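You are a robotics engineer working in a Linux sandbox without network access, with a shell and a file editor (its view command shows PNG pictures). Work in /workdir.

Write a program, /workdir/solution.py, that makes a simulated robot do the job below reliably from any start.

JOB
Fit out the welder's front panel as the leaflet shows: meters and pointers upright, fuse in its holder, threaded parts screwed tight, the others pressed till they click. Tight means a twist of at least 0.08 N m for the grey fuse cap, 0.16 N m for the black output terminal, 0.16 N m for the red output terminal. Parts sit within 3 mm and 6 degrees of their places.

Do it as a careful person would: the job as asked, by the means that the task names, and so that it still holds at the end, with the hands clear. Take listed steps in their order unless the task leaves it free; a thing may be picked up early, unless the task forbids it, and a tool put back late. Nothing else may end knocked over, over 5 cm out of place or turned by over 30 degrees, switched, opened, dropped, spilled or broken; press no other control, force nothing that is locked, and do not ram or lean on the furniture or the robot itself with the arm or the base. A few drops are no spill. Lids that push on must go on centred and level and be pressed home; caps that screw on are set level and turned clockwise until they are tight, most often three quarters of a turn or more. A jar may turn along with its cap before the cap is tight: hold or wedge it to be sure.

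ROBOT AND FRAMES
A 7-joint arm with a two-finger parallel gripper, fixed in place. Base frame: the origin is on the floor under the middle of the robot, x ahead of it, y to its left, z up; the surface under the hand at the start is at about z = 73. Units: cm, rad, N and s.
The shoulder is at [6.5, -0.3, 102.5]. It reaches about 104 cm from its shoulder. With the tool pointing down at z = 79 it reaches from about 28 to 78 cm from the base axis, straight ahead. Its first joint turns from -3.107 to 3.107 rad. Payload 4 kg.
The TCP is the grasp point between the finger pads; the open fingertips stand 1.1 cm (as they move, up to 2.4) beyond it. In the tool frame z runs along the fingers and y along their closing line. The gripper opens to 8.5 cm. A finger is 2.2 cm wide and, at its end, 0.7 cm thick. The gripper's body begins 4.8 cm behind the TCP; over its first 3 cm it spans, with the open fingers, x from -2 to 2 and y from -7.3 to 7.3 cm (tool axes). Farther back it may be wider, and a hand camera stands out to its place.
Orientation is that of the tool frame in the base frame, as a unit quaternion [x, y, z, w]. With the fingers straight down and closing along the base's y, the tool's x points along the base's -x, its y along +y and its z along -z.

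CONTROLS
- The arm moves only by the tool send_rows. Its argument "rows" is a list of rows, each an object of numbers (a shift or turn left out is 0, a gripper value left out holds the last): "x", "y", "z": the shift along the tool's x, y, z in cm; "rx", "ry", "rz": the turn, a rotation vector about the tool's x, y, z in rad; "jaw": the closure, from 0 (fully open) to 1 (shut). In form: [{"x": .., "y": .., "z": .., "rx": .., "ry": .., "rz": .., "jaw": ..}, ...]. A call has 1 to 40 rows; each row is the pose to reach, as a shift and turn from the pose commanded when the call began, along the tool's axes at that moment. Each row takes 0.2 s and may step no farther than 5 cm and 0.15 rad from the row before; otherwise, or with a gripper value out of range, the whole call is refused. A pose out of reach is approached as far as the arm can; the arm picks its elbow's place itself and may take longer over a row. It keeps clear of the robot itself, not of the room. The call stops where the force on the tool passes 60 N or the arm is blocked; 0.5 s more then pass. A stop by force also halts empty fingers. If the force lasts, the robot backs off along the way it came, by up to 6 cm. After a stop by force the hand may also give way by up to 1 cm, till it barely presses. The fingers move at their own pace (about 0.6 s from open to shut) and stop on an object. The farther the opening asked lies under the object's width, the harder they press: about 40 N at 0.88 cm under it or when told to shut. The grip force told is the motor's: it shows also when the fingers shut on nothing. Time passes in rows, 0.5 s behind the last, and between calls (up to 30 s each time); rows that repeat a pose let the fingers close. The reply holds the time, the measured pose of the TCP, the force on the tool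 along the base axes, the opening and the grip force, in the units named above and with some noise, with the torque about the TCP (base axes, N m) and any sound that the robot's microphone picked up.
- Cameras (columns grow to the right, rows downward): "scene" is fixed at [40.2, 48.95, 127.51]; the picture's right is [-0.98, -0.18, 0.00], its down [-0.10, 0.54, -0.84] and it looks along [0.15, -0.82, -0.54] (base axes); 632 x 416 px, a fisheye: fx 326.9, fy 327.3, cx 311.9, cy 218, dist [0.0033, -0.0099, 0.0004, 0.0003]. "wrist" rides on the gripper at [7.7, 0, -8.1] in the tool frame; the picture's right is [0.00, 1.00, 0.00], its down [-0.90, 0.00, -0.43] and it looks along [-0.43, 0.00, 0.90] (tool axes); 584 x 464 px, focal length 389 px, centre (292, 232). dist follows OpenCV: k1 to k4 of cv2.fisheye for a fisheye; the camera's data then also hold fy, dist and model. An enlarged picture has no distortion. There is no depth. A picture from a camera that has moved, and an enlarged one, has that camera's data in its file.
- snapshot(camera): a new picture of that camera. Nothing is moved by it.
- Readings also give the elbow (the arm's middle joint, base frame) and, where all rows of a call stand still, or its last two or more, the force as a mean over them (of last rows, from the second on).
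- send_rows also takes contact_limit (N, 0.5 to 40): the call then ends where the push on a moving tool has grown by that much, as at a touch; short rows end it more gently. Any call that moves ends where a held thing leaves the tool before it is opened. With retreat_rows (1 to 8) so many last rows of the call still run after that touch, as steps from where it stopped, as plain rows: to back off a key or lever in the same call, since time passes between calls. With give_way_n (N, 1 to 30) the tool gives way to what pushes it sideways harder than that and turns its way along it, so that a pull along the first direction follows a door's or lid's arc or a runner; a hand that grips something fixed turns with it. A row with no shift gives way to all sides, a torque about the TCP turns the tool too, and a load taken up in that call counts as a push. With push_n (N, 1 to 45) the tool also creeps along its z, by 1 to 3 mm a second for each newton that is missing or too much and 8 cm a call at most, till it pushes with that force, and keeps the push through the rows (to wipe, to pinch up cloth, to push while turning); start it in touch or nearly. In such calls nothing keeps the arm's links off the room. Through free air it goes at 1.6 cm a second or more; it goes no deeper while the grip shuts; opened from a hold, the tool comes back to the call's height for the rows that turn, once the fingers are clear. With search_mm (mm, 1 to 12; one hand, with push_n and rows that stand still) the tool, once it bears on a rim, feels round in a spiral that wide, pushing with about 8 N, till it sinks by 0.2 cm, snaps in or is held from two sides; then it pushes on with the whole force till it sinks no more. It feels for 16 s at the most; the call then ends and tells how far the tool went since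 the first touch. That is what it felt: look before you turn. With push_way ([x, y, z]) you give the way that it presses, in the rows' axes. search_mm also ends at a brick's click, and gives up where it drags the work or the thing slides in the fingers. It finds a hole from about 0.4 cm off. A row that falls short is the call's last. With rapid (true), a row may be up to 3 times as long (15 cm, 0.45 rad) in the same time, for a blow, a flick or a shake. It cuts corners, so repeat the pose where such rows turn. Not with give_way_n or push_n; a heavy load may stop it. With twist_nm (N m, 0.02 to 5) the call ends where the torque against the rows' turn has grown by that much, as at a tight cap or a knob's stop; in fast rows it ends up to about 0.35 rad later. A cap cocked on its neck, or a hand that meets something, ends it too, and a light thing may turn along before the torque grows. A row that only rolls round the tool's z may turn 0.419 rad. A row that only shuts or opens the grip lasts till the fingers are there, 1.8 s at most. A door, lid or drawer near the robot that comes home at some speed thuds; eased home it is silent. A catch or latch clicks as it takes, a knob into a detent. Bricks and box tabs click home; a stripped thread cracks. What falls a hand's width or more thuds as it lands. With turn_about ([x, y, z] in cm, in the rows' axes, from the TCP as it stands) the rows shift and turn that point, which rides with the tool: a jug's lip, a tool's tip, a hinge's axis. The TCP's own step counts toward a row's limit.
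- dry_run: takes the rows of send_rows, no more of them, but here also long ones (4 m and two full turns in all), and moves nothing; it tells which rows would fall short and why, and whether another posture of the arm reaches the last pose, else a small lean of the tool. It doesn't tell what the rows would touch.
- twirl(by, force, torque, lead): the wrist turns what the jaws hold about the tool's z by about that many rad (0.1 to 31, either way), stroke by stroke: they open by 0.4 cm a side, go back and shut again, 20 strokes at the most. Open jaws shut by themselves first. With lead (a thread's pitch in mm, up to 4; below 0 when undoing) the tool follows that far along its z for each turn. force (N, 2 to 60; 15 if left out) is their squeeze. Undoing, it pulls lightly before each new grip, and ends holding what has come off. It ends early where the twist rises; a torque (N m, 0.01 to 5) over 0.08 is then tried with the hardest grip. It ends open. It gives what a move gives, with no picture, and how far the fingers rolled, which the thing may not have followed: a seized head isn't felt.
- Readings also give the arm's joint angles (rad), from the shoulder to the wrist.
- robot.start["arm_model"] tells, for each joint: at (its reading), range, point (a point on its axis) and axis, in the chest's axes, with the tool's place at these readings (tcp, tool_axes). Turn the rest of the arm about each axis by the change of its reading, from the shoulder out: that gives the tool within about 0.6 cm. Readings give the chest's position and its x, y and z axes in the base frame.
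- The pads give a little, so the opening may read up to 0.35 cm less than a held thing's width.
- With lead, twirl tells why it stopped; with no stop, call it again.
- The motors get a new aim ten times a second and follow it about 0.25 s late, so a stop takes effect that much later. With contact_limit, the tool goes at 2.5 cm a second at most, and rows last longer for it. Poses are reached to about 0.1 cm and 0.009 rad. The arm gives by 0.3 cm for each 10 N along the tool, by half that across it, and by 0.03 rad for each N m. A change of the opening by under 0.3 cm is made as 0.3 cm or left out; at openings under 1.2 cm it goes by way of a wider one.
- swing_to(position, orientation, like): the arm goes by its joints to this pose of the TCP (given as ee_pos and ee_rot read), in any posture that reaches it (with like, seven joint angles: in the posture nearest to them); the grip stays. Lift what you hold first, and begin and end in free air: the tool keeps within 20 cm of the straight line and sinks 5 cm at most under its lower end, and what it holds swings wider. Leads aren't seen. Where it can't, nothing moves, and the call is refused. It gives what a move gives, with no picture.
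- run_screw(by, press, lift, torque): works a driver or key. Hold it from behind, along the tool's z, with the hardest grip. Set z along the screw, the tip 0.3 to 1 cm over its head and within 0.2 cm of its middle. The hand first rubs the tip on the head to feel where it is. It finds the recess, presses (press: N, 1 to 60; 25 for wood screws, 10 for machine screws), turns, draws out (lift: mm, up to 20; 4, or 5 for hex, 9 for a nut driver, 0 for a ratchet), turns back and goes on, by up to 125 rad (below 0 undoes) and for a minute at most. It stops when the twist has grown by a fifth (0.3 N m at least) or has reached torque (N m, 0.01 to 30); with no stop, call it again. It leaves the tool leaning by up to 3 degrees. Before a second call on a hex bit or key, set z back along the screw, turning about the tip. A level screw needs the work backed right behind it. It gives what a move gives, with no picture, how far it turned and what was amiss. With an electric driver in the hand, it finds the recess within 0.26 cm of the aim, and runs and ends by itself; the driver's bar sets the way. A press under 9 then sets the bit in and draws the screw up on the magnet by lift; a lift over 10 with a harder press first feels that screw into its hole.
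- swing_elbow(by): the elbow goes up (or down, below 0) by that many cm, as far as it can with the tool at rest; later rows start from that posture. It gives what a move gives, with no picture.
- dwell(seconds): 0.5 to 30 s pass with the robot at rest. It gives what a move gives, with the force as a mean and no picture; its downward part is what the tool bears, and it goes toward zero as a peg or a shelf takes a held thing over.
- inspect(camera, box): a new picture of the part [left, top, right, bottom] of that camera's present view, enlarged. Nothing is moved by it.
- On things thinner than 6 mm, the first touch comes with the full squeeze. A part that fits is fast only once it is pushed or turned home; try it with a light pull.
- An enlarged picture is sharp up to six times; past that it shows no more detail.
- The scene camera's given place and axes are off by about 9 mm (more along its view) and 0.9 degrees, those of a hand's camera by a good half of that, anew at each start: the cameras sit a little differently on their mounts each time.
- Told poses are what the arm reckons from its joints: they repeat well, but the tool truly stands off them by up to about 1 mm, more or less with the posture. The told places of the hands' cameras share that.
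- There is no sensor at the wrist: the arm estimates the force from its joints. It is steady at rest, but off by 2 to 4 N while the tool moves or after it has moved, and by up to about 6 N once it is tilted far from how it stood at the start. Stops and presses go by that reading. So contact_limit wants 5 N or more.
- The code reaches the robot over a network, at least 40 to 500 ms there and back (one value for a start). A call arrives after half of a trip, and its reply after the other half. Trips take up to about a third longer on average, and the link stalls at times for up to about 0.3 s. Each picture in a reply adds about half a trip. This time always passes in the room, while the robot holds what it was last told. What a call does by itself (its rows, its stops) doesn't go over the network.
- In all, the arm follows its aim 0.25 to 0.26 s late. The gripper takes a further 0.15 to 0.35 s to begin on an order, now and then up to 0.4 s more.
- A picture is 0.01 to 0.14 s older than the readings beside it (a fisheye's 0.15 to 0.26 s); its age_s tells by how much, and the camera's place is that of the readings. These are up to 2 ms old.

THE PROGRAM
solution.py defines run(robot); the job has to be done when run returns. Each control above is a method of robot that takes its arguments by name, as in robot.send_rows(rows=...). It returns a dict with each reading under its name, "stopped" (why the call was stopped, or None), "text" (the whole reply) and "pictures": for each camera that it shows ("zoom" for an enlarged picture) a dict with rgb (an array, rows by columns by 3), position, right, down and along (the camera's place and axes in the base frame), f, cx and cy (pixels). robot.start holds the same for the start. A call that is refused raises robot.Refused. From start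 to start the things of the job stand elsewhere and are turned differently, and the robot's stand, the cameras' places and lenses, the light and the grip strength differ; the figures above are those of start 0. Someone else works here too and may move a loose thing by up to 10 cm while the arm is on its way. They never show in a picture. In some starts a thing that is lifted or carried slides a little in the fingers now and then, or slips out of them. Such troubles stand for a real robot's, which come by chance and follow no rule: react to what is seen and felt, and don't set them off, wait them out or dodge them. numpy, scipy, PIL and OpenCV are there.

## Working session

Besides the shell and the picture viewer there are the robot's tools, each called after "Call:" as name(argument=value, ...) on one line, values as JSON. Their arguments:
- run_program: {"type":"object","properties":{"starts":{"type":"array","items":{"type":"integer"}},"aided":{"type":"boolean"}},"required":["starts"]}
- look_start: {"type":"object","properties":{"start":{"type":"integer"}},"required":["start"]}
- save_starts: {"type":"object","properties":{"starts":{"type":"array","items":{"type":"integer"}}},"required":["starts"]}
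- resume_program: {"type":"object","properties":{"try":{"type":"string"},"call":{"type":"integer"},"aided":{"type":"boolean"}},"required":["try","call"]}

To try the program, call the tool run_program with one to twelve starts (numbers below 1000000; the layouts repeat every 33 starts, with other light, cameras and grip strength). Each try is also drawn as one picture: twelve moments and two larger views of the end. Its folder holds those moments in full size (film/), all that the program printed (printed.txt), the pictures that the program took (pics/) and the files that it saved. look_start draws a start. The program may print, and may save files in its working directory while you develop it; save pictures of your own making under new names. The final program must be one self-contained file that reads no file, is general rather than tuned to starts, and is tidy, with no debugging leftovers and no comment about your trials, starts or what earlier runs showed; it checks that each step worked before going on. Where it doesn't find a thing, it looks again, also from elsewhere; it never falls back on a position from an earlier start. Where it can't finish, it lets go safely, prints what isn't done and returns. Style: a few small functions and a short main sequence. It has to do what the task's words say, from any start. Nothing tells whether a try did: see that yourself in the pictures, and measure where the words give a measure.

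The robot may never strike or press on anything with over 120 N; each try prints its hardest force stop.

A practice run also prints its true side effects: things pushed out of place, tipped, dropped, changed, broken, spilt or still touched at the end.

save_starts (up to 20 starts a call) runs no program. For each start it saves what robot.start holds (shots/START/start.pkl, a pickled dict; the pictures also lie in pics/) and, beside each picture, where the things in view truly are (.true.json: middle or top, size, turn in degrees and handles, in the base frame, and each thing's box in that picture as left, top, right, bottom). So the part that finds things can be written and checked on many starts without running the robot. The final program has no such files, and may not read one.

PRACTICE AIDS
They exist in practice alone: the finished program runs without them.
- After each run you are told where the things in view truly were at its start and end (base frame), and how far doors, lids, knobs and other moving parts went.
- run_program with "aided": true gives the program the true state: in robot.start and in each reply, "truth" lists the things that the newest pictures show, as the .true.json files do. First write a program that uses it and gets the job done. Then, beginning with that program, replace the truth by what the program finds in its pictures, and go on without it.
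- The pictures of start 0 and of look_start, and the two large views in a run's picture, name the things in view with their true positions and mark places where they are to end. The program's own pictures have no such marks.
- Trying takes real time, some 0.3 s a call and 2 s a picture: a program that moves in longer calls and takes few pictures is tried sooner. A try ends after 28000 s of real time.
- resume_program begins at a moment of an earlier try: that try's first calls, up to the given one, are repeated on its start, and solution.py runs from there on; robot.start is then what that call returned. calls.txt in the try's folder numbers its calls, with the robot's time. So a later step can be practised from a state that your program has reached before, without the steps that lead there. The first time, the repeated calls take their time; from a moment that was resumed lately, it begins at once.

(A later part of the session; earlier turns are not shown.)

```bash
cd /workdir && ls && wc -l src/*
```

```text
__pycache__
a.log
b.log
ba.py
build.sh
col.pkl
dev
dl.py
e.py
ed.py
explib.py
fix1.npy
hard.pkl
lab.py
pan.py
pan0.pkl
pics
q.py
q1.log
q1.pkl
q2.log
q2.pkl
q3.log
q3.pkl
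runs
sh.py
sheet.py
shots
side.py
slides.py
sol_017.py
sol_019.py
solution.py
src
start0
t1.py
t10.py
t11.py
t12.py
t13.py
t14.py
t15.py
t16.py
t17.py
t18.py
t19.py
t2.py
t20.py
t21.py
t22.py
t23.py
t24.py
t25.py
t26.py
t27.py
t28.py
t29.py
t3.py
t30.py
t31.py
t32.py
t33.py
t34.py
t35.py
t36.py
t37.py
t38.py
t4.py
t5.py
t6.py
t7.py
t8.py
t9.py
tr.py
tumbled.pkl
view
vis.py
   59 src/a_head.py
  139 src/b_arm.py
   57 src/c_view.py
   80 src/d_panel.py
  147 src/e_parts.py
  243 src/f_plan.py
  244 src/g_see.py
  133 src/h_bench.py
  242 src/i_work.py
   75 src/j_main.py
 1419 total
```

```bash
cd /workdir && cat src/a_*.py src/b_*.py src/c_*.py
```

```text
"""Fits out the welder's front panel in the order of its leaflet.

Lengths are in cm and angles in radians. A tool pose is (x, y, z, yaw, tilt): yaw is the
heading of the tool's x (the camera's side), and a positive tilt leans the fingers that way.
A part's own frame has its foot at the origin, z along its axis and y along its pointer.
"""
from contextlib import suppress
from dataclasses import dataclass, field, replace
from functools import lru_cache
from itertools import product

import cv2
import numpy as np
from scipy.fft import irfft2, next_fast_len, rfft2
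from scipy.ndimage import gaussian_filter
from scipy.optimize import least_squares
from scipy.spatial.transform import Rotation
from scipy.stats import theilslopes

UP = np.array([0.0, 0.0, 1.0])
DEG = np.pi / 180


def wrap(angle, period=2 * np.pi):
    return (angle + period / 2) % period - period / 2


def unit(v):
    return v / np.maximum(np.linalg.norm(v, axis=-1, keepdims=True), 1e-9)


def heading(v):
    return np.arctan2(v[1], v[0])


def rotation(vector):
    return cv2.Rodrigues(np.asarray(vector, float))[0]


def frame(origin=(0, 0, 0), yaw=0.0, pitch=0.0, spin=0.0):
    """The 4x4 pose that is turned about z, then y, then z again."""
    pose = np.eye(4)
    pose[:3, :3] = rotation(yaw * UP) @ rotation([0, pitch, 0]) @ rotation(spin * UP)
    pose[:3, 3] = origin
    return pose


def nudged(pose, change):
    """The pose after a shift and a turn (six numbers) along its own axes."""
    step = frame(change[:3])
    step[:3, :3] = rotation(change[3:6])
    return pose @ step


def apply(pose, points):
    return np.asarray(points, float) @ pose[:3, :3].T + pose[:3, 3]


inverse = np.linalg.inv


# ---------------------------------------------------------------- the arm

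SHOULDER = np.array([6.0, 0.0, 102.5])
UPPER_ARM, FOREARM, HAND = 42.1, 31.4, 30.95
CAMERA = np.array([7.7, 0.0, -8.1])
CAMERA_LEAN = 25.5 * DEG
WIDEST = 8.5


def tool_frame(pose):
    return frame(pose[:3], pose[3], np.pi - pose[4], np.pi)


def bearing(point):
    return heading(np.asarray(point[:2]) - SHOULDER[:2])


def radius(point):
    return np.linalg.norm(np.asarray(point[:2]) - SHOULDER[:2])


def around(way, r, z):
    return np.r_[SHOULDER[:2] + r * np.array([np.cos(way), np.sin(way)]), z]


def raised(pose, height):
    return pose + np.r_[height * UP, 0, 0]


def tip_length(gap):
    """How far the fingertips stand beyond the TCP at this opening."""
    return min(np.sqrt(5.71 ** 2 - (gap / 2 - 0.49) ** 2) - 3.25, 2.4)


def tool_pose(point, yaw, tilt=0.0):
    """A pose whose yaw lies within half a turn of the wrist's middle."""
    return np.r_[point[:3], bearing(point) + wrap(yaw - bearing(point)), tilt]


def between(start, end, step=4.0):
    """Poses from start to end, each within one row's step of the last."""
    change = end - start
    count = max(np.linalg.norm(change[:3]) / step, np.abs(change[3:]).sum() / 0.13, 1)
    return np.linspace(start, end, int(np.ceil(count)) + 1)[1:]


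class Arm:
    """Moves the tool, and keeps track of its commanded and its measured pose."""

    def __init__(self, robot):
        self.robot = robot
        self.camera_error = np.zeros(7)
        # What is held: the part, its pose in the tool, its width and the tilt at which it can be set down.
        self.part = self.hold = self.width = self.end_tilt = None
        self.note(robot.start)
        told = robot.start["pictures"]["wrist"]
        camera = frame(told["position"])
        camera[:3, :3] = Rotation.from_matrix(np.column_stack([told["right"], told["down"], told["along"]])).as_matrix()
        self.mount = inverse(self.tool) @ camera

    def note(self, reply, aimed=None):
        self.reply = reply
        self.gap = reply["finger_gap"]
        self.tool = frame(reply["ee_pos"])
        self.tool[:3, :3] = Rotation.from_quat(reply["ee_rot"]).as_matrix()
        self.aim = self.tool
        if aimed is not None and not reply["stopped"]:
            miss = inverse(aimed) @ self.tool
            if np.linalg.norm(miss[:3, 3]) < 0.5:
                self.aim = nudged(aimed, 0.25 * self.twist(miss))
        near = bearing(self.tool[:3, 3]) + reply["joint angles"][4] + reply["joint angles"][6]
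        yaw = near + wrap(heading(self.tool[:3, 1]) + np.pi / 2 - near)
        self.pose = np.r_[self.tool[:3, 3], yaw, np.arctan2(self.tool[2, 0], -self.tool[2, 2])]
        return reply

    @staticmethod
    def twist(pose):
        return np.r_[pose[:3, 3], Rotation.from_matrix(pose[:3, :3]).as_rotvec()]

    def follow(self, poses, gap=None, **options):
        """Runs through the poses; tells whether it got to the last."""
        for first in range(0, len(poses), 38):
            frames = [tool_frame(pose) for pose in poses[first:first + 38]]
            rows = [dict(zip(("x", "y", "z", "rx", "ry", "rz"), self.twist(inverse(self.aim) @ f).tolist()))
                    for f in frames]
            if gap is not None:
                rows[0]["jaw"] = 1 - min(gap / WIDEST, 1)
            if self.note(self.robot.send_rows(rows=rows, **options), frames[-1])["stopped"]:
                return False
        return np.linalg.norm(self.pose[:3] - poses[-1][:3]) < 0.6

    def move(self, *goals, step=4.0, **options):
        starts = (self.pose,) + goals[:-1]
        return self.follow(np.vstack([between(a, b, step) for a, b in zip(starts, goals)]), **options)

    def set_gap(self, gap):
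        for _ in range(3):
            if not self.note(self.robot.send_rows(rows=[{"jaw": 1 - min(gap / WIDEST, 1)}]), self.aim)["stopped"]:
                return

    def wait(self):
        self.note(self.robot.dwell(seconds=0.5), self.aim)

    def straighten(self):
        """Takes the empty hand high over the bench and swings the arm into its natural posture, if it finds a way."""
        first = bearing(self.pose)
        self.move(raised(self.pose, np.clip(102 - self.pose[2], 0, 15)))
        self.move(np.r_[around(first, 48, 108), self.pose[3], 0], gap=WIDEST)
        for way in (first, 0.6 * first, first - 0.4, first + 0.4):
            pose = tool_pose(around(way, 48, 108), way)
            turn = Rotation.from_matrix(tool_frame(pose)[:3, :3]).as_quat()
            with suppress(self.robot.Refused):
                return self.note(self.robot.swing_to(position=pose[:3].tolist(), orientation=turn.tolist(),
                                                     like=[float(way), 0.5, 0.0, 1.4, 0.0, 1.1, 0.0]))

    def relax(self):
        """Undoes a wrist that has flipped over or an elbow that has sunk."""
        if self.reply["joint angles"][5] < 0 or abs(self.reply["joint angles"][4]) > 2.2:
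            self.straighten()
        if abs(self.reply["joint angles"][2]) > 0.4:
            self.note(self.robot.swing_elbow(by=30), self.aim)

    def press(self, force, search):
        """Feels for the hole and pushes straight down; tells whether a catch was heard."""
        way = (-self.tool[2, :3]).tolist()
        return "snap" in self.note(self.robot.send_rows(rows=[{}] * 2, push_n=force, search_mm=search, push_way=way))["text"]

    def look(self):
        picture = self.robot.snapshot(camera="wrist")["pictures"]["wrist"]
        return View({**picture, "tool": self.tool, "mount": self.mount, "gap": self.gap}, self.camera_error)


def viewpoint(target, distance, yaw, tilt=CAMERA_LEAN):
    """The tool pose from which the camera has the target in the middle of its picture."""
    along = np.array([-np.sin(CAMERA_LEAN), 0, np.cos(CAMERA_LEAN)])
    turn = tool_frame([0, 0, 0, yaw, tilt])[:3, :3]
    return tool_pose(target - turn @ (CAMERA + distance * along), yaw, tilt)


# ---------------------------------------------------------------- pictures

class View:
    """A picture of the wrist camera, placed by the tool's pose and the camera's corrected mount."""

    def __init__(self, picture, error):
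        self.picture, self.rgb, self.tool = picture, picture["rgb"], picture["tool"]
        self.pose = nudged(self.tool @ picture["mount"], error)
        self.eye = self.pose[:3, 3]
        self.focus = picture["f"] * (1 + error[6])
        self.centre = np.array([picture["cx"], picture["cy"]]) - 0.5

    def project(self, points):
        seen = (points - self.eye) @ self.pose[:3, :3]
        return seen[..., :2] / np.maximum(seen[..., 2:], 0.1) * self.focus + self.centre

    def depth(self, points):
        return (points - self.eye) @ self.pose[:3, 2]

    def rays(self, pixels):
        flat = (np.asarray(pixels, float) - self.centre) / self.focus
        return np.concatenate([flat, np.ones_like(flat[..., :1])], -1) @ self.pose[:3, :3].T

    def on_level(self, pixels, z):
        rays = self.rays(pixels)
        return self.eye + rays * (z - self.eye[2]) / np.minimum(rays[..., 2:], -1e-3)

    def cover(self, image, corners, value):
        """Paints a convex solid into the image, as far as it lies before the camera."""
        depth = self.depth(corners) - 1
        front = depth > 0
        share = depth[front, None] / (depth[front, None] - depth[~front])
        cuts = corners[front, None] + share[..., None] * (corners[~front] - corners[front, None])
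        return fill(image, self.project(np.vstack([corners[front], cuts.reshape(-1, 3)])), value) if front.any() else image

    def blank(self, value=0):
        return np.full(self.rgb.shape[:2], value, np.uint8)

    def inside(self, pixels, margin=0):
        return ((pixels >= margin) & (pixels <= np.array(self.rgb.shape[1::-1]) - 1 - margin)).all(-1)


def fill(image, pixels, value, line=cv2.LINE_8):
    return cv2.fillConvexPoly(image, cv2.convexHull(np.rint(pixels * 16).astype(np.int32)), value, line, 4)


def sample(image, pixels, border=cv2.BORDER_CONSTANT):
    """The image's values at a two-dimensional array of pixel places."""
    return cv2.remap(image, pixels.astype(np.float32), None, cv2.INTER_LINEAR, borderMode=border)


def grid(half_x, half_y, step):
    x, y = np.meshgrid(np.arange(-round(half_x / step), round(half_x / step) + 1) * step,
                       np.arange(-round(half_y / step), round(half_y / step) + 1) * step)
    return np.dstack([x, y, 0 * x])
```

```bash
cd /workdir && cat src/e_*.py src/f_*.py
```

```text
# ---------------------------------------------------------------- the parts

def drum(colour, r, low, high=None, bevel=0.1):
    """A round piece about the z axis with a bevelled top; without a height it is a disc."""
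    turns = np.arange(24) * 15 * DEG
    ring = np.column_stack([np.cos(turns), np.sin(turns), 0 * turns])
    levels = [(r, low)] if high is None else [(r, low), (r, high - bevel), (r - bevel, high)]
    return colour, np.vstack([ring * width + z * UP for width, z in levels])


def block(colour, xs, ys, zs):
    return colour, np.array([(x, y, z) for z in zs for x in xs for y in ys], float)


def slab(colour, width, depth, *zs):
    return block(colour, (-width / 2, width / 2), (-depth / 2, depth / 2), zs)


@dataclass(eq=False)
class Kind:
    name: str
    pieces: list            # convex pieces from the foot up, each a colour and its corners
    hold: float             # height over the foot at which the pads take it
    entry: float = 0.0      # height of the foot over the panel as it meets its place
    seat: float = 0.0       # and when it is home
    period: float = 0.0     # the turn after which it fits again; 0 where any turn will do
    square: bool = False
    lies: float = 0.0       # the pitch at which it is often found lying
    pointer: bool = False
    click: float = 36.0     # the push, in N, with which it is clicked home; 0 if it has no catch
    thread: float = 0.0     # how far a threaded part travels on its thread
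    tight: float = 0.0      # and the twist that it needs, in N m

    def __post_init__(self):
        self.corners = np.vstack([corners for _, corners in self.pieces])
        self.middle = self.corners[:, 2].max() / 2 * UP
        self.size = np.linalg.norm(self.corners - self.middle, axis=1).max()


def terminal(colour):
    pieces = [drum("brass", 1.15, 0, 1.6, 0), drum(colour, 1.92, 1.6, 3.2, 0.05), drum(colour, 1.87, 3.2), drum("brass", 0.88, 3.2)]
    return Kind(f"{colour} output terminal", pieces, 2.5, seat=-1.6, click=0, thread=0.6, tight=0.16)


def light(colour):
    pieces = [drum("black", 0.8, 0.04, 1.22, 0), drum("metal", 1.1, 1.22, 1.55, 0), drum(colour, 1.0, 1.55, 2.8, 0.32),
              drum(colour, 0.68, 2.8)]
    return Kind(f"{colour} pilot light", pieces, 2.15, seat=-1.2, lies=96 * DEG)


def knob(colour, r):
    pieces = [drum("black", r, 0, 1.4, 0), drum(colour, r - 0.04, 1.4, 1.95, 0.12), drum(colour, r - 0.16, 1.95),
              block("white", (-0.135, 0.135), (0.13 * r, 0.89 * r), [1.97])]
    return Kind(f"{colour} knob", pieces, 1.15, entry=1.5, seat=0.2, period=2 * np.pi, pointer=True, click=23)


def dial(width, height):
    bar = (-height / 2, -0.34 * height)
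    return [slab("white", width, height, 3.0), block("black", (-width / 2, width / 2), bar, [3.0])]


FUSE = Kind("fuse", [drum("metal", 0.5, 0, 0.85, 0), drum("ivory", 0.48, 0.85, 2.95, 0), drum("metal", 0.5, 2.95, 3.8),
                     drum("silver", 0.42, 3.8)], 3.35, entry=0.8, seat=-1.6, lies=90 * DEG, click=0)
CAP = Kind("grey fuse cap", [drum("black", 0.9, 0), drum("grey", 1.25, 0, 2.6), drum("grey", 1.15, 2.6)],
           1.65, entry=2.2, click=0, thread=0.4, tight=0.08)
AMMETER = Kind("square ammeter", [slab("black", 4.6, 3.8, 0, 1.8), slab("black", 5.55, 4.75, 1.8, 2.9)] + dial(4.8, 4.0),
               2.7, seat=-1.8, period=2 * np.pi, square=True)
VOLTMETER = Kind("round voltmeter", [drum("black", 2.1, 0, 1.8, 0), drum("silver", 2.6, 1.8, 3.0), drum("silver", 2.5, 3.0)]
                 + dial(3.6, 3.0), 2.7, seat=-1.8, period=2 * np.pi)
RECEPTACLE = Kind("remote receptacle", [drum("silver", 0.9, 0), drum("metal", 1.0, 0, 1.3, 0), drum("metal", 1.4, 1.3, 2.6),
                                        drum("silver", 1.3, 2.6), drum("pins", 0.95, 2.6)], 2.25, seat=-1.3)
KEY = slab("red", 2.5, 1.8, 2.4, 2.75)[1] + np.outer([0, 0, 0, 0, 1, 1, -1, -1], 0.25 * UP)
ROCKER = Kind("mains rocker", [slab("black", 2.6, 1.9, 0, 1.6), slab("black", 3.2, 2.5, 1.6, 2.4), ("red", KEY)],
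              2.45, seat=-1.6, period=2 * np.pi, square=True)
SMALL_KNOB = knob("blue", 1.2)
STAND = Kind("fuse stand", [slab("brown", 3.9, 3.9, 0, 0.4), drum("brown", 1.1, 0.4, 1.6, 0), drum("black", 0.6, 1.6)],
             1.0, square=True)
# The leaflet's steps in their order: what goes where on the panel.
STEPS = [(FUSE, 0, -6.4), (CAP, 0, -6.4), (terminal("black"), -5, -11.1), (terminal("red"), 5, -11.1),
         (AMMETER, -4.6, 9.2), (VOLTMETER, 4.6, 9.2),
         (light("green"), -4.6, 4.4), (light("yellow"), 0, 4.4), (light("red"), 4.6, 4.4),
         (RECEPTACLE, 6.4, -6.2), (ROCKER, -6.4, -6.2),
         (SMALL_KNOB, -6.8, -1.2), (knob("orange", 1.9), 0, -1.2), (SMALL_KNOB, 6.8, -1.2)]
# The panel with its shafts and fuse holder, and the fixture that it is clamped in.
FIXTURE = ([slab("", 24.2, 30.2, -4, -3.2)[1], slab("", 22.5, 28, -4, 0)[1], drum("", 0.85, 0, 0.8)[1] + [0, -6.4, 0]]
           + [drum("", 0.6, 0, 1.5)[1] + [x, -1.2, 0] for x in (-6.8, 0, 6.8)]
           + [slab("", 1.8, 2, 0, 1)[1] + [x, y, 0] for x in (-10.4, 10.4) for y in (-12.2, 4.9)])
HOLES = [kind.corners[kind.corners[:, 2] < 0.1] * [1.1, 1.1, 0] + [x, y, 0] for kind, x, y in STEPS if kind.entry == 0]
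# The leaflet's easel, from the foot of its face to its back, and the same in upright slices.
EASEL = np.array([(x, y, z) for x in (-21, 21) for y, z in ((0, 0), (13.4, 26.5), (19.3, 0))])
EASEL_SLICES = [block("", (-21, 21), (y, 19.3), (0, min(2 * y + 2, 26.5)))[1] for y in range(14)]


@dataclass(eq=False)
class Part:
    kind: Kind
    place: tuple = None
    tilt: float = 0.0                   # of the tool that fits it: outward where its place is far
    pose: np.ndarray = None
    last: np.ndarray = None             # where it was when it went out of sight
    quality: float = 0.0                # how well it matched the picture that it was last seen in
    tried: list = field(default_factory=list)       # tool poses of the grips on it so far
    moves: int = 0                      # how often it was taken only to be put elsewhere
    dropped: bool = False
    misread: float = -1.0               # a lean that the jaws have just shown to be wrong
    doubted: bool = False               # not made out between the fingers at the last try
    in_place: bool = False              # in its hole or on its shaft, but perhaps not yet home
    fitted: bool = False

    @property
    def centre(self):
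        return apply(self.pose, self.kind.middle)

    @property
    def lost(self):
        return self.pose is None and self.last is not None

    def forget(self, last):
        self.pose, self.last, self.in_place = None, last, False


def lean(pose):
    """The angle between a part's axis and the vertical."""
    return np.arccos(np.clip(pose[2, 2], -1, 1))


def end_for_end(kind, pose):
    return pose @ frame(2 * kind.middle, 0, np.pi)


def resting(kind, pose, level):
    """The pose, raised or lowered till the part stands on that level."""
    return frame((level - apply(pose, kind.corners)[:, 2].min()) * UP) @ pose


def stances(kind, tumbled):
    """The (pitch, spin) pairs in which a part is commonly found, and the others in which it can rest after a tumble."""
    found = [(0.0, 0.0)] + [(kind.lies, 0.0)] * (kind.lies > 0)
    if tumbled and kind is not STAND:
        found.append((np.pi, 0.0))
        for spin in np.arange(4 if kind.square else 1) * 90 * DEG:
            outline = cv2.convexHull(apply(frame(spin=spin), kind.corners)[:, ::2].astype(np.float32))[:, 0]
            pitches = [np.arctan2(z, x) for x, z in np.roll(outline, -1, 0) - outline if z > 0.65]
            found += [(pitch, spin) for pitch in pitches if abs(pitch - kind.lies) > 0.1]
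    return found


# ---------------------------------------------------------------- room for the hand

CELL = 0.2
MAP_CORNER, MAP_SHAPE = np.array([-20.0, -110.0]), (1100, 700)
MARGINS = (0.2, 0.4, 0.8, 1.6)
CROWDING = (np.inf, 4.0, 0.8, 0.25, 0.0)     # the cost of keeping none, one, ... all of the margins
CARRY_RISE = 7.2                             # a carried foot over the bench: clear of a full panel
PAD_DEPTH = 0.65
GRIP_TILTS = np.array([0, -18, -30, -36, 20, 35, 48, 60]) * DEG
TILT_RANGE = (-40 * DEG, 63 * DEG)


def cells(points):
    return np.clip(np.rint((points[..., :2] - MAP_CORNER) / CELL).astype(np.int32), 0, np.array(MAP_SHAPE[::-1]) - 1)


def disc(r):
    return cv2.getStructuringElement(cv2.MORPH_ELLIPSE, (2 * round(r) + 1,) * 2)


def hand_boxes(gap):
    """The hand as boxes in the tool frame, the fingers first."""
    tip, y = tip_length(gap), gap / 2
    finger = [((-1.1, 1.1), (y, y + 0.7), (tip - 1.2, tip)), ((-1.1, 1.1), (y, y + 1.1), (tip - 3.7, tip - 1.2)),
              ((-1.5, 1.5), (y, y + 2.2), (tip - 5, tip - 3.7)), ((-2, 2), (y, y + 3.1), (-7.8, tip - 5))]
    body = [((-2, 2), (-5, 5), (-7.8, -4.8)), ((-6, 4), (-5.5, 5.5), (-14, -7.8)),
            ((6.3, 10.2), (-1.8, 1.8), (-11.5, -7.4)), ((4, 8.5), (-4.6, 4.6), (-17, -14)),
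            ((-4.6, 4.6), (-4.6, 4.6), (-35, -14))]
    return finger + [(xs, (-ys[1], -ys[0]), zs) for xs, ys, zs in finger] + body


@lru_cache(maxsize=None)
def hand_points(gap):
    points = []
    for box in hand_boxes(gap):
        spacing = 0.55 if box[2][1] > -1 else 1.0 if box[2][1] > -5 else 2.5
        axes = [np.linspace(a, b, int(np.ceil((b - a) / spacing)) + 1) for a, b in box]
        inner = np.stack(np.meshgrid(*axes), -1).reshape(-1, 3)
        points.append(inner[np.isclose(inner[:, :, None], np.array(box)).any((1, 2))])
    return np.vstack(points)


def hand_at(pose, gap):
    return apply(tool_frame(pose), hand_points(round(gap, 1)))


class Relief:
    """A map of how high things stand, widened by each of the margins."""

    def __init__(self, solids):
        heights = np.full(MAP_SHAPE, BENCH_Z, np.float32)
        for corners in sorted(solids, key=lambda c: c[:, 2].max()):
            cv2.fillConvexPoly(heights, cv2.convexHull(cells(corners)), corners[:, 2].max() + 0.1)
        self.layers = np.stack([cv2.dilate(heights, disc(margin / CELL)) for margin in MARGINS])

    def crowding(self, points):
        x, y = cells(points).T
        return CROWDING[(self.layers[:, y, x] < points[:, 2]).all(1).sum()]


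def in_reach(pose):
    """Whether the arm gets there with its elbow up and its wrist bent the natural way."""
    along = tool_frame(pose)[:3, 2]
    wrist = pose[:3] - HAND * along - SHOULDER
    span = np.linalg.norm(wrist)
    if not 27 < span < 72.7 or radius(pose) < 24 or abs(pose[3] - bearing(pose)) > 170 * DEG:
        return False
    rise = np.arcsin(wrist[2] / span) - np.arccos((FOREARM ** 2 + span ** 2 - UPPER_ARM ** 2) / (2 * FOREARM * span))
    ahead, beside, above = along @ frame((0, 0, 0), heading(wrist), -rise)[:3, :3]
    return ahead > np.cos(1.95) and 0.55 * abs(beside) - above > 0.08


def strain(pose):
    """A small cost for postures far from the arm's natural one."""
    turn = abs(pose[3] - bearing(pose))
    return 0.08 * turn + 2.5 * (turn > 160 * DEG) + 0.6 * abs(pose[4]) * (1 + turn * (pose[4] > 0.7) * 2)


def backed_off(pose, distance):
    return np.r_[pose[:3] - distance * tool_frame(pose)[:3, 2], pose[3:]]


def hover(pose):
    """The pose from which the hand comes in to this one, and to which it draws back."""
    return next(filter(in_reach, (backed_off(pose, 8), backed_off(pose, 6.5))), backed_off(pose, 5))


def stance_cost(relief, pose, gaps):
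    """The cost of going to the pose along the fingers and working the jaws between these gaps."""
    if not (in_reach(pose) and in_reach(backed_off(pose, 5))):
        return np.inf
    points = [hand_at(pose, gap) for gap in gaps] + [hand_at(backed_off(pose, d), max(gaps)) for d in (2, 5)]
    return relief.crowding(np.vstack(points)) + strain(pose)


def holding(hold, target):
    """The tool pose that brings a part, held so, to the target pose."""
    tool = target @ inverse(hold)
    return tool_pose(tool[:3, 3], heading(tool[:3, 1]) + np.pi / 2, np.arctan2(tool[2, 0], -tool[2, 2]))


def cheapest(options, further_cost):
    """Of (cost, option) pairs, the option whose cost and further cost are least, with that sum."""
    best = (np.inf, None)
    for cost, option in sorted(options, key=lambda pair: pair[0]):
        if cost >= best[0]:
            break
        best = min(best, (cost + further_cost(option), option), key=lambda pair: pair[0])
    return best


# ---------------------------------------------------------------- grips and ways

@dataclass
class Grip:
    pose: np.ndarray
    taken: np.ndarray           # the pose of the part
    width: float
    gap: float
    end_tilt: float = None      # the tilt at which the part is set down again; None if it goes to its place

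    @property
    def only_moves(self):
        return self.end_tilt == self.pose[4]


def grip_pose(part, yaw, tilt, shift):
    """Where the tool takes the part from that side, and how wide the part is there."""
    across = np.array([-np.sin(yaw), np.cos(yaw), 0])
    spread = apply(part.pose, part.kind.corners) @ across
    point = apply(part.pose, part.kind.hold * UP)
    point += across * ((spread.max() + spread.min()) / 2 - point @ across) + shift * np.cross(across, UP)
    depth = PAD_DEPTH - 1.1 * np.sin(tilt) if tilt == part.tilt and lean(part.pose) < 0.3 else 1.0
    pose = backed_off(tool_pose(point, yaw, tilt), tip_length(np.ptp(spread)) - depth)
    lowest = point[2] - depth * np.cos(tilt) - 1.1 * abs(np.sin(tilt))
    floor = apply(part.pose, part.kind.corners)[:, 2].min()
    return raised(pose, max(floor + 0.17 - lowest, 0)), np.ptp(spread)


def grip_options(part, now, sides=24, shifts=(0, -0.5, 0.5)):
    """Every grip on the part, with what it costs in care and in further handling."""
    kind, axis = part.kind, part.pose[:3, 2]
    on_end = abs(axis[2]) > 0.9
    standing = on_end and axis[2] > 0
    first = heading(part.pose[:3, 0] if on_end else axis)
    for turn in np.arange(sides) * 2 * np.pi / sides:
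        yaw = first + turn
        askew = abs(wrap(turn, np.pi / 2)) if kind.square or not on_end else 0.0
        pitch = np.arctan2(axis[:2] @ [np.cos(yaw), np.sin(yaw)], axis[2])
        in_line = askew < 0.01 and (on_end or abs(np.sin(turn)) < 0.01)
        for tilt, shift in product({part.tilt, *GRIP_TILTS}, shifts):
            pose, width = grip_pose(part, yaw, tilt, shift)
            left = 1 if standing else 3 if on_end else 2
            ends = [(3 * left, tilt)]
            if standing and in_line and tilt == part.tilt:
                ends.append((0, None))
            if in_line and not standing:
                swings = (np.pi / 2, -np.pi / 2) if on_end else (pitch,)
                ends += [(3 * left - 3 + 0.6 * abs(tilt + s), tilt + s) for s in swings if TILT_RANGE[0] < tilt + s < TILT_RANGE[1]]
            cost = 4 * askew + 1.5 * abs(shift) + 0.1 * abs(pose[3] - now[3])
            for (handling, end_tilt), (risk, spare) in product(ends, ((0, 1.6), (1, 0.7))):
                if width + spare <= WIDEST:
                    yield cost + handling + risk, Grip(pose, part.pose, width, width + spare, end_tilt)


def fitting_targets(part, panel):
    """The poses in which the part would be home."""
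    turns = np.arange(0, 2 * np.pi - 0.01, part.kind.period or 15 * DEG)
    return [panel @ frame((*part.place, part.kind.seat), turn) for turn in turns]


def choose_fitting(relief, panel, part, hold, width, now):
    """The cost and the target pose for fitting the part, held so, with the most room for the hand."""
    options = [(0.1 * abs(holding(hold, t)[3] - now[3]), t) for t in fitting_targets(part, panel)]
    return cheapest(options, lambda target: stance_cost(relief, raised(holding(hold, target), 0.25), (width, width + 0.8)))


def grip_cost(relief, panel, part, grip):
    """The cost of room and reach for a grip, at the part and, if it goes there, at its place."""
    cost = stance_cost(relief, grip.pose, (grip.width, grip.gap))
    if grip.end_tilt is None and cost < np.inf and part.kind.period:
        hold = inverse(tool_frame(grip.pose)) @ grip.taken
        cost += choose_fitting(relief, panel, part, hold, grip.width, grip.pose)[0]
    return cost


def tried_before(part, grip):
    return sum(np.linalg.norm((pose - grip.pose) * [1, 1, 1, 3, 3]) < 1.2 for pose in part.tried)


def choose_grip(relief, panel, part, now):
    """The best grip on the part that is unlike those tried, and does not just move it about."""
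    options = list(grip_options(part, now))
    if part.kind is FUSE and lean(part.pose) > 1:
        options += grip_options(replace(part, pose=end_for_end(FUSE, part.pose)), now)
    options = [(cost + 2 * part.moves * grip.only_moves, grip) for cost, grip in options]
    return cheapest(options, lambda grip: grip_cost(relief, panel, part, grip) + 2 * tried_before(part, grip))[1]


def choose_rest(relief, panel, spots, arm, tilt):
    """The tool pose at which the held part is best set down: on a free spot, with room for its next grip."""
    kind = arm.part.kind

    def further_cost(pose):
        cost = stance_cost(relief, pose, (arm.width, min(arm.width + 1.6, WIDEST)))
        part = replace(arm.part, pose=tool_frame(pose) @ arm.hold)
        grips = grip_options(part, pose, 4, [0]) if cost < np.inf else []
        return cost + 5 * all(grip.only_moves or grip_cost(relief, panel, part, grip) > 2 for _, grip in grips)

    options, lowest = [], BENCH_Z + 0.15 - hand_at([0, 0, 0, 0, tilt], arm.width)[:, 2].min()
    for spot, turn in product(spots, np.arange(-120, 121, 30) * DEG):
        held = tool_frame([0, 0, 0, bearing(spot) + turn, tilt]) @ arm.hold
        pose = holding(arm.hold, resting(kind, frame(spot - apply(held, kind.middle)) @ held, BENCH_Z))
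        pose[2] = max(pose[2], lowest)
        options.append((0.04 * np.linalg.norm(spot[:2] - arm.pose[:2]) + 0.03 * abs(radius(spot) - 52), pose))
    return cheapest(options, further_cost)[1]


def choose_way(relief, start, goal, points):
    """Waypoints on which the arm can take these points (in the tool frame) clear of everything."""
    def further_cost(way):
        poses = np.vstack([between(a, b, 2.5) for a, b in zip([start] + way, way)])[:-1]
        if len(poses) == 0:
            return 0
        if min(map(radius, poses)) < 22:
            return np.inf
        return (relief.crowding(np.vstack([apply(tool_frame(pose), points) for pose in poses]))
                + sum(not in_reach(pose) for pose in poses))

    def over(pose, z, r=None, tilted=True):
        return np.r_[SHOULDER[:2] + (r or radius(pose)) * unit(pose[:2] - SHOULDER[:2]), z, pose[3], pose[4] * tilted]

    ways = [[goal]]
    for z in max(start[2], goal[2]) + np.array([0, 5, 12, 24]):
        ways.append([over(start, z), over(goal, z), goal])
        for r, tilted in product((60, 50, 42), (True, False)):
            first, last = (over(pose, z, np.clip(radius(pose), 42, r), tilted) for pose in (start, goal))
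            ways.append([first, over((first + last) / 2, z, r), last, goal])
            ways.append([over(start, z), *ways[-1][:3], over(goal, z), goal])
    lengths = [np.linalg.norm(np.diff([start] + way, axis=0) * [1, 1, 1, 0, 20], axis=1).sum() for way in ways]
    return cheapest([(0.02 * length + 0.01 * len(way), way) for length, way in zip(lengths, ways)], further_cost)[1]
```

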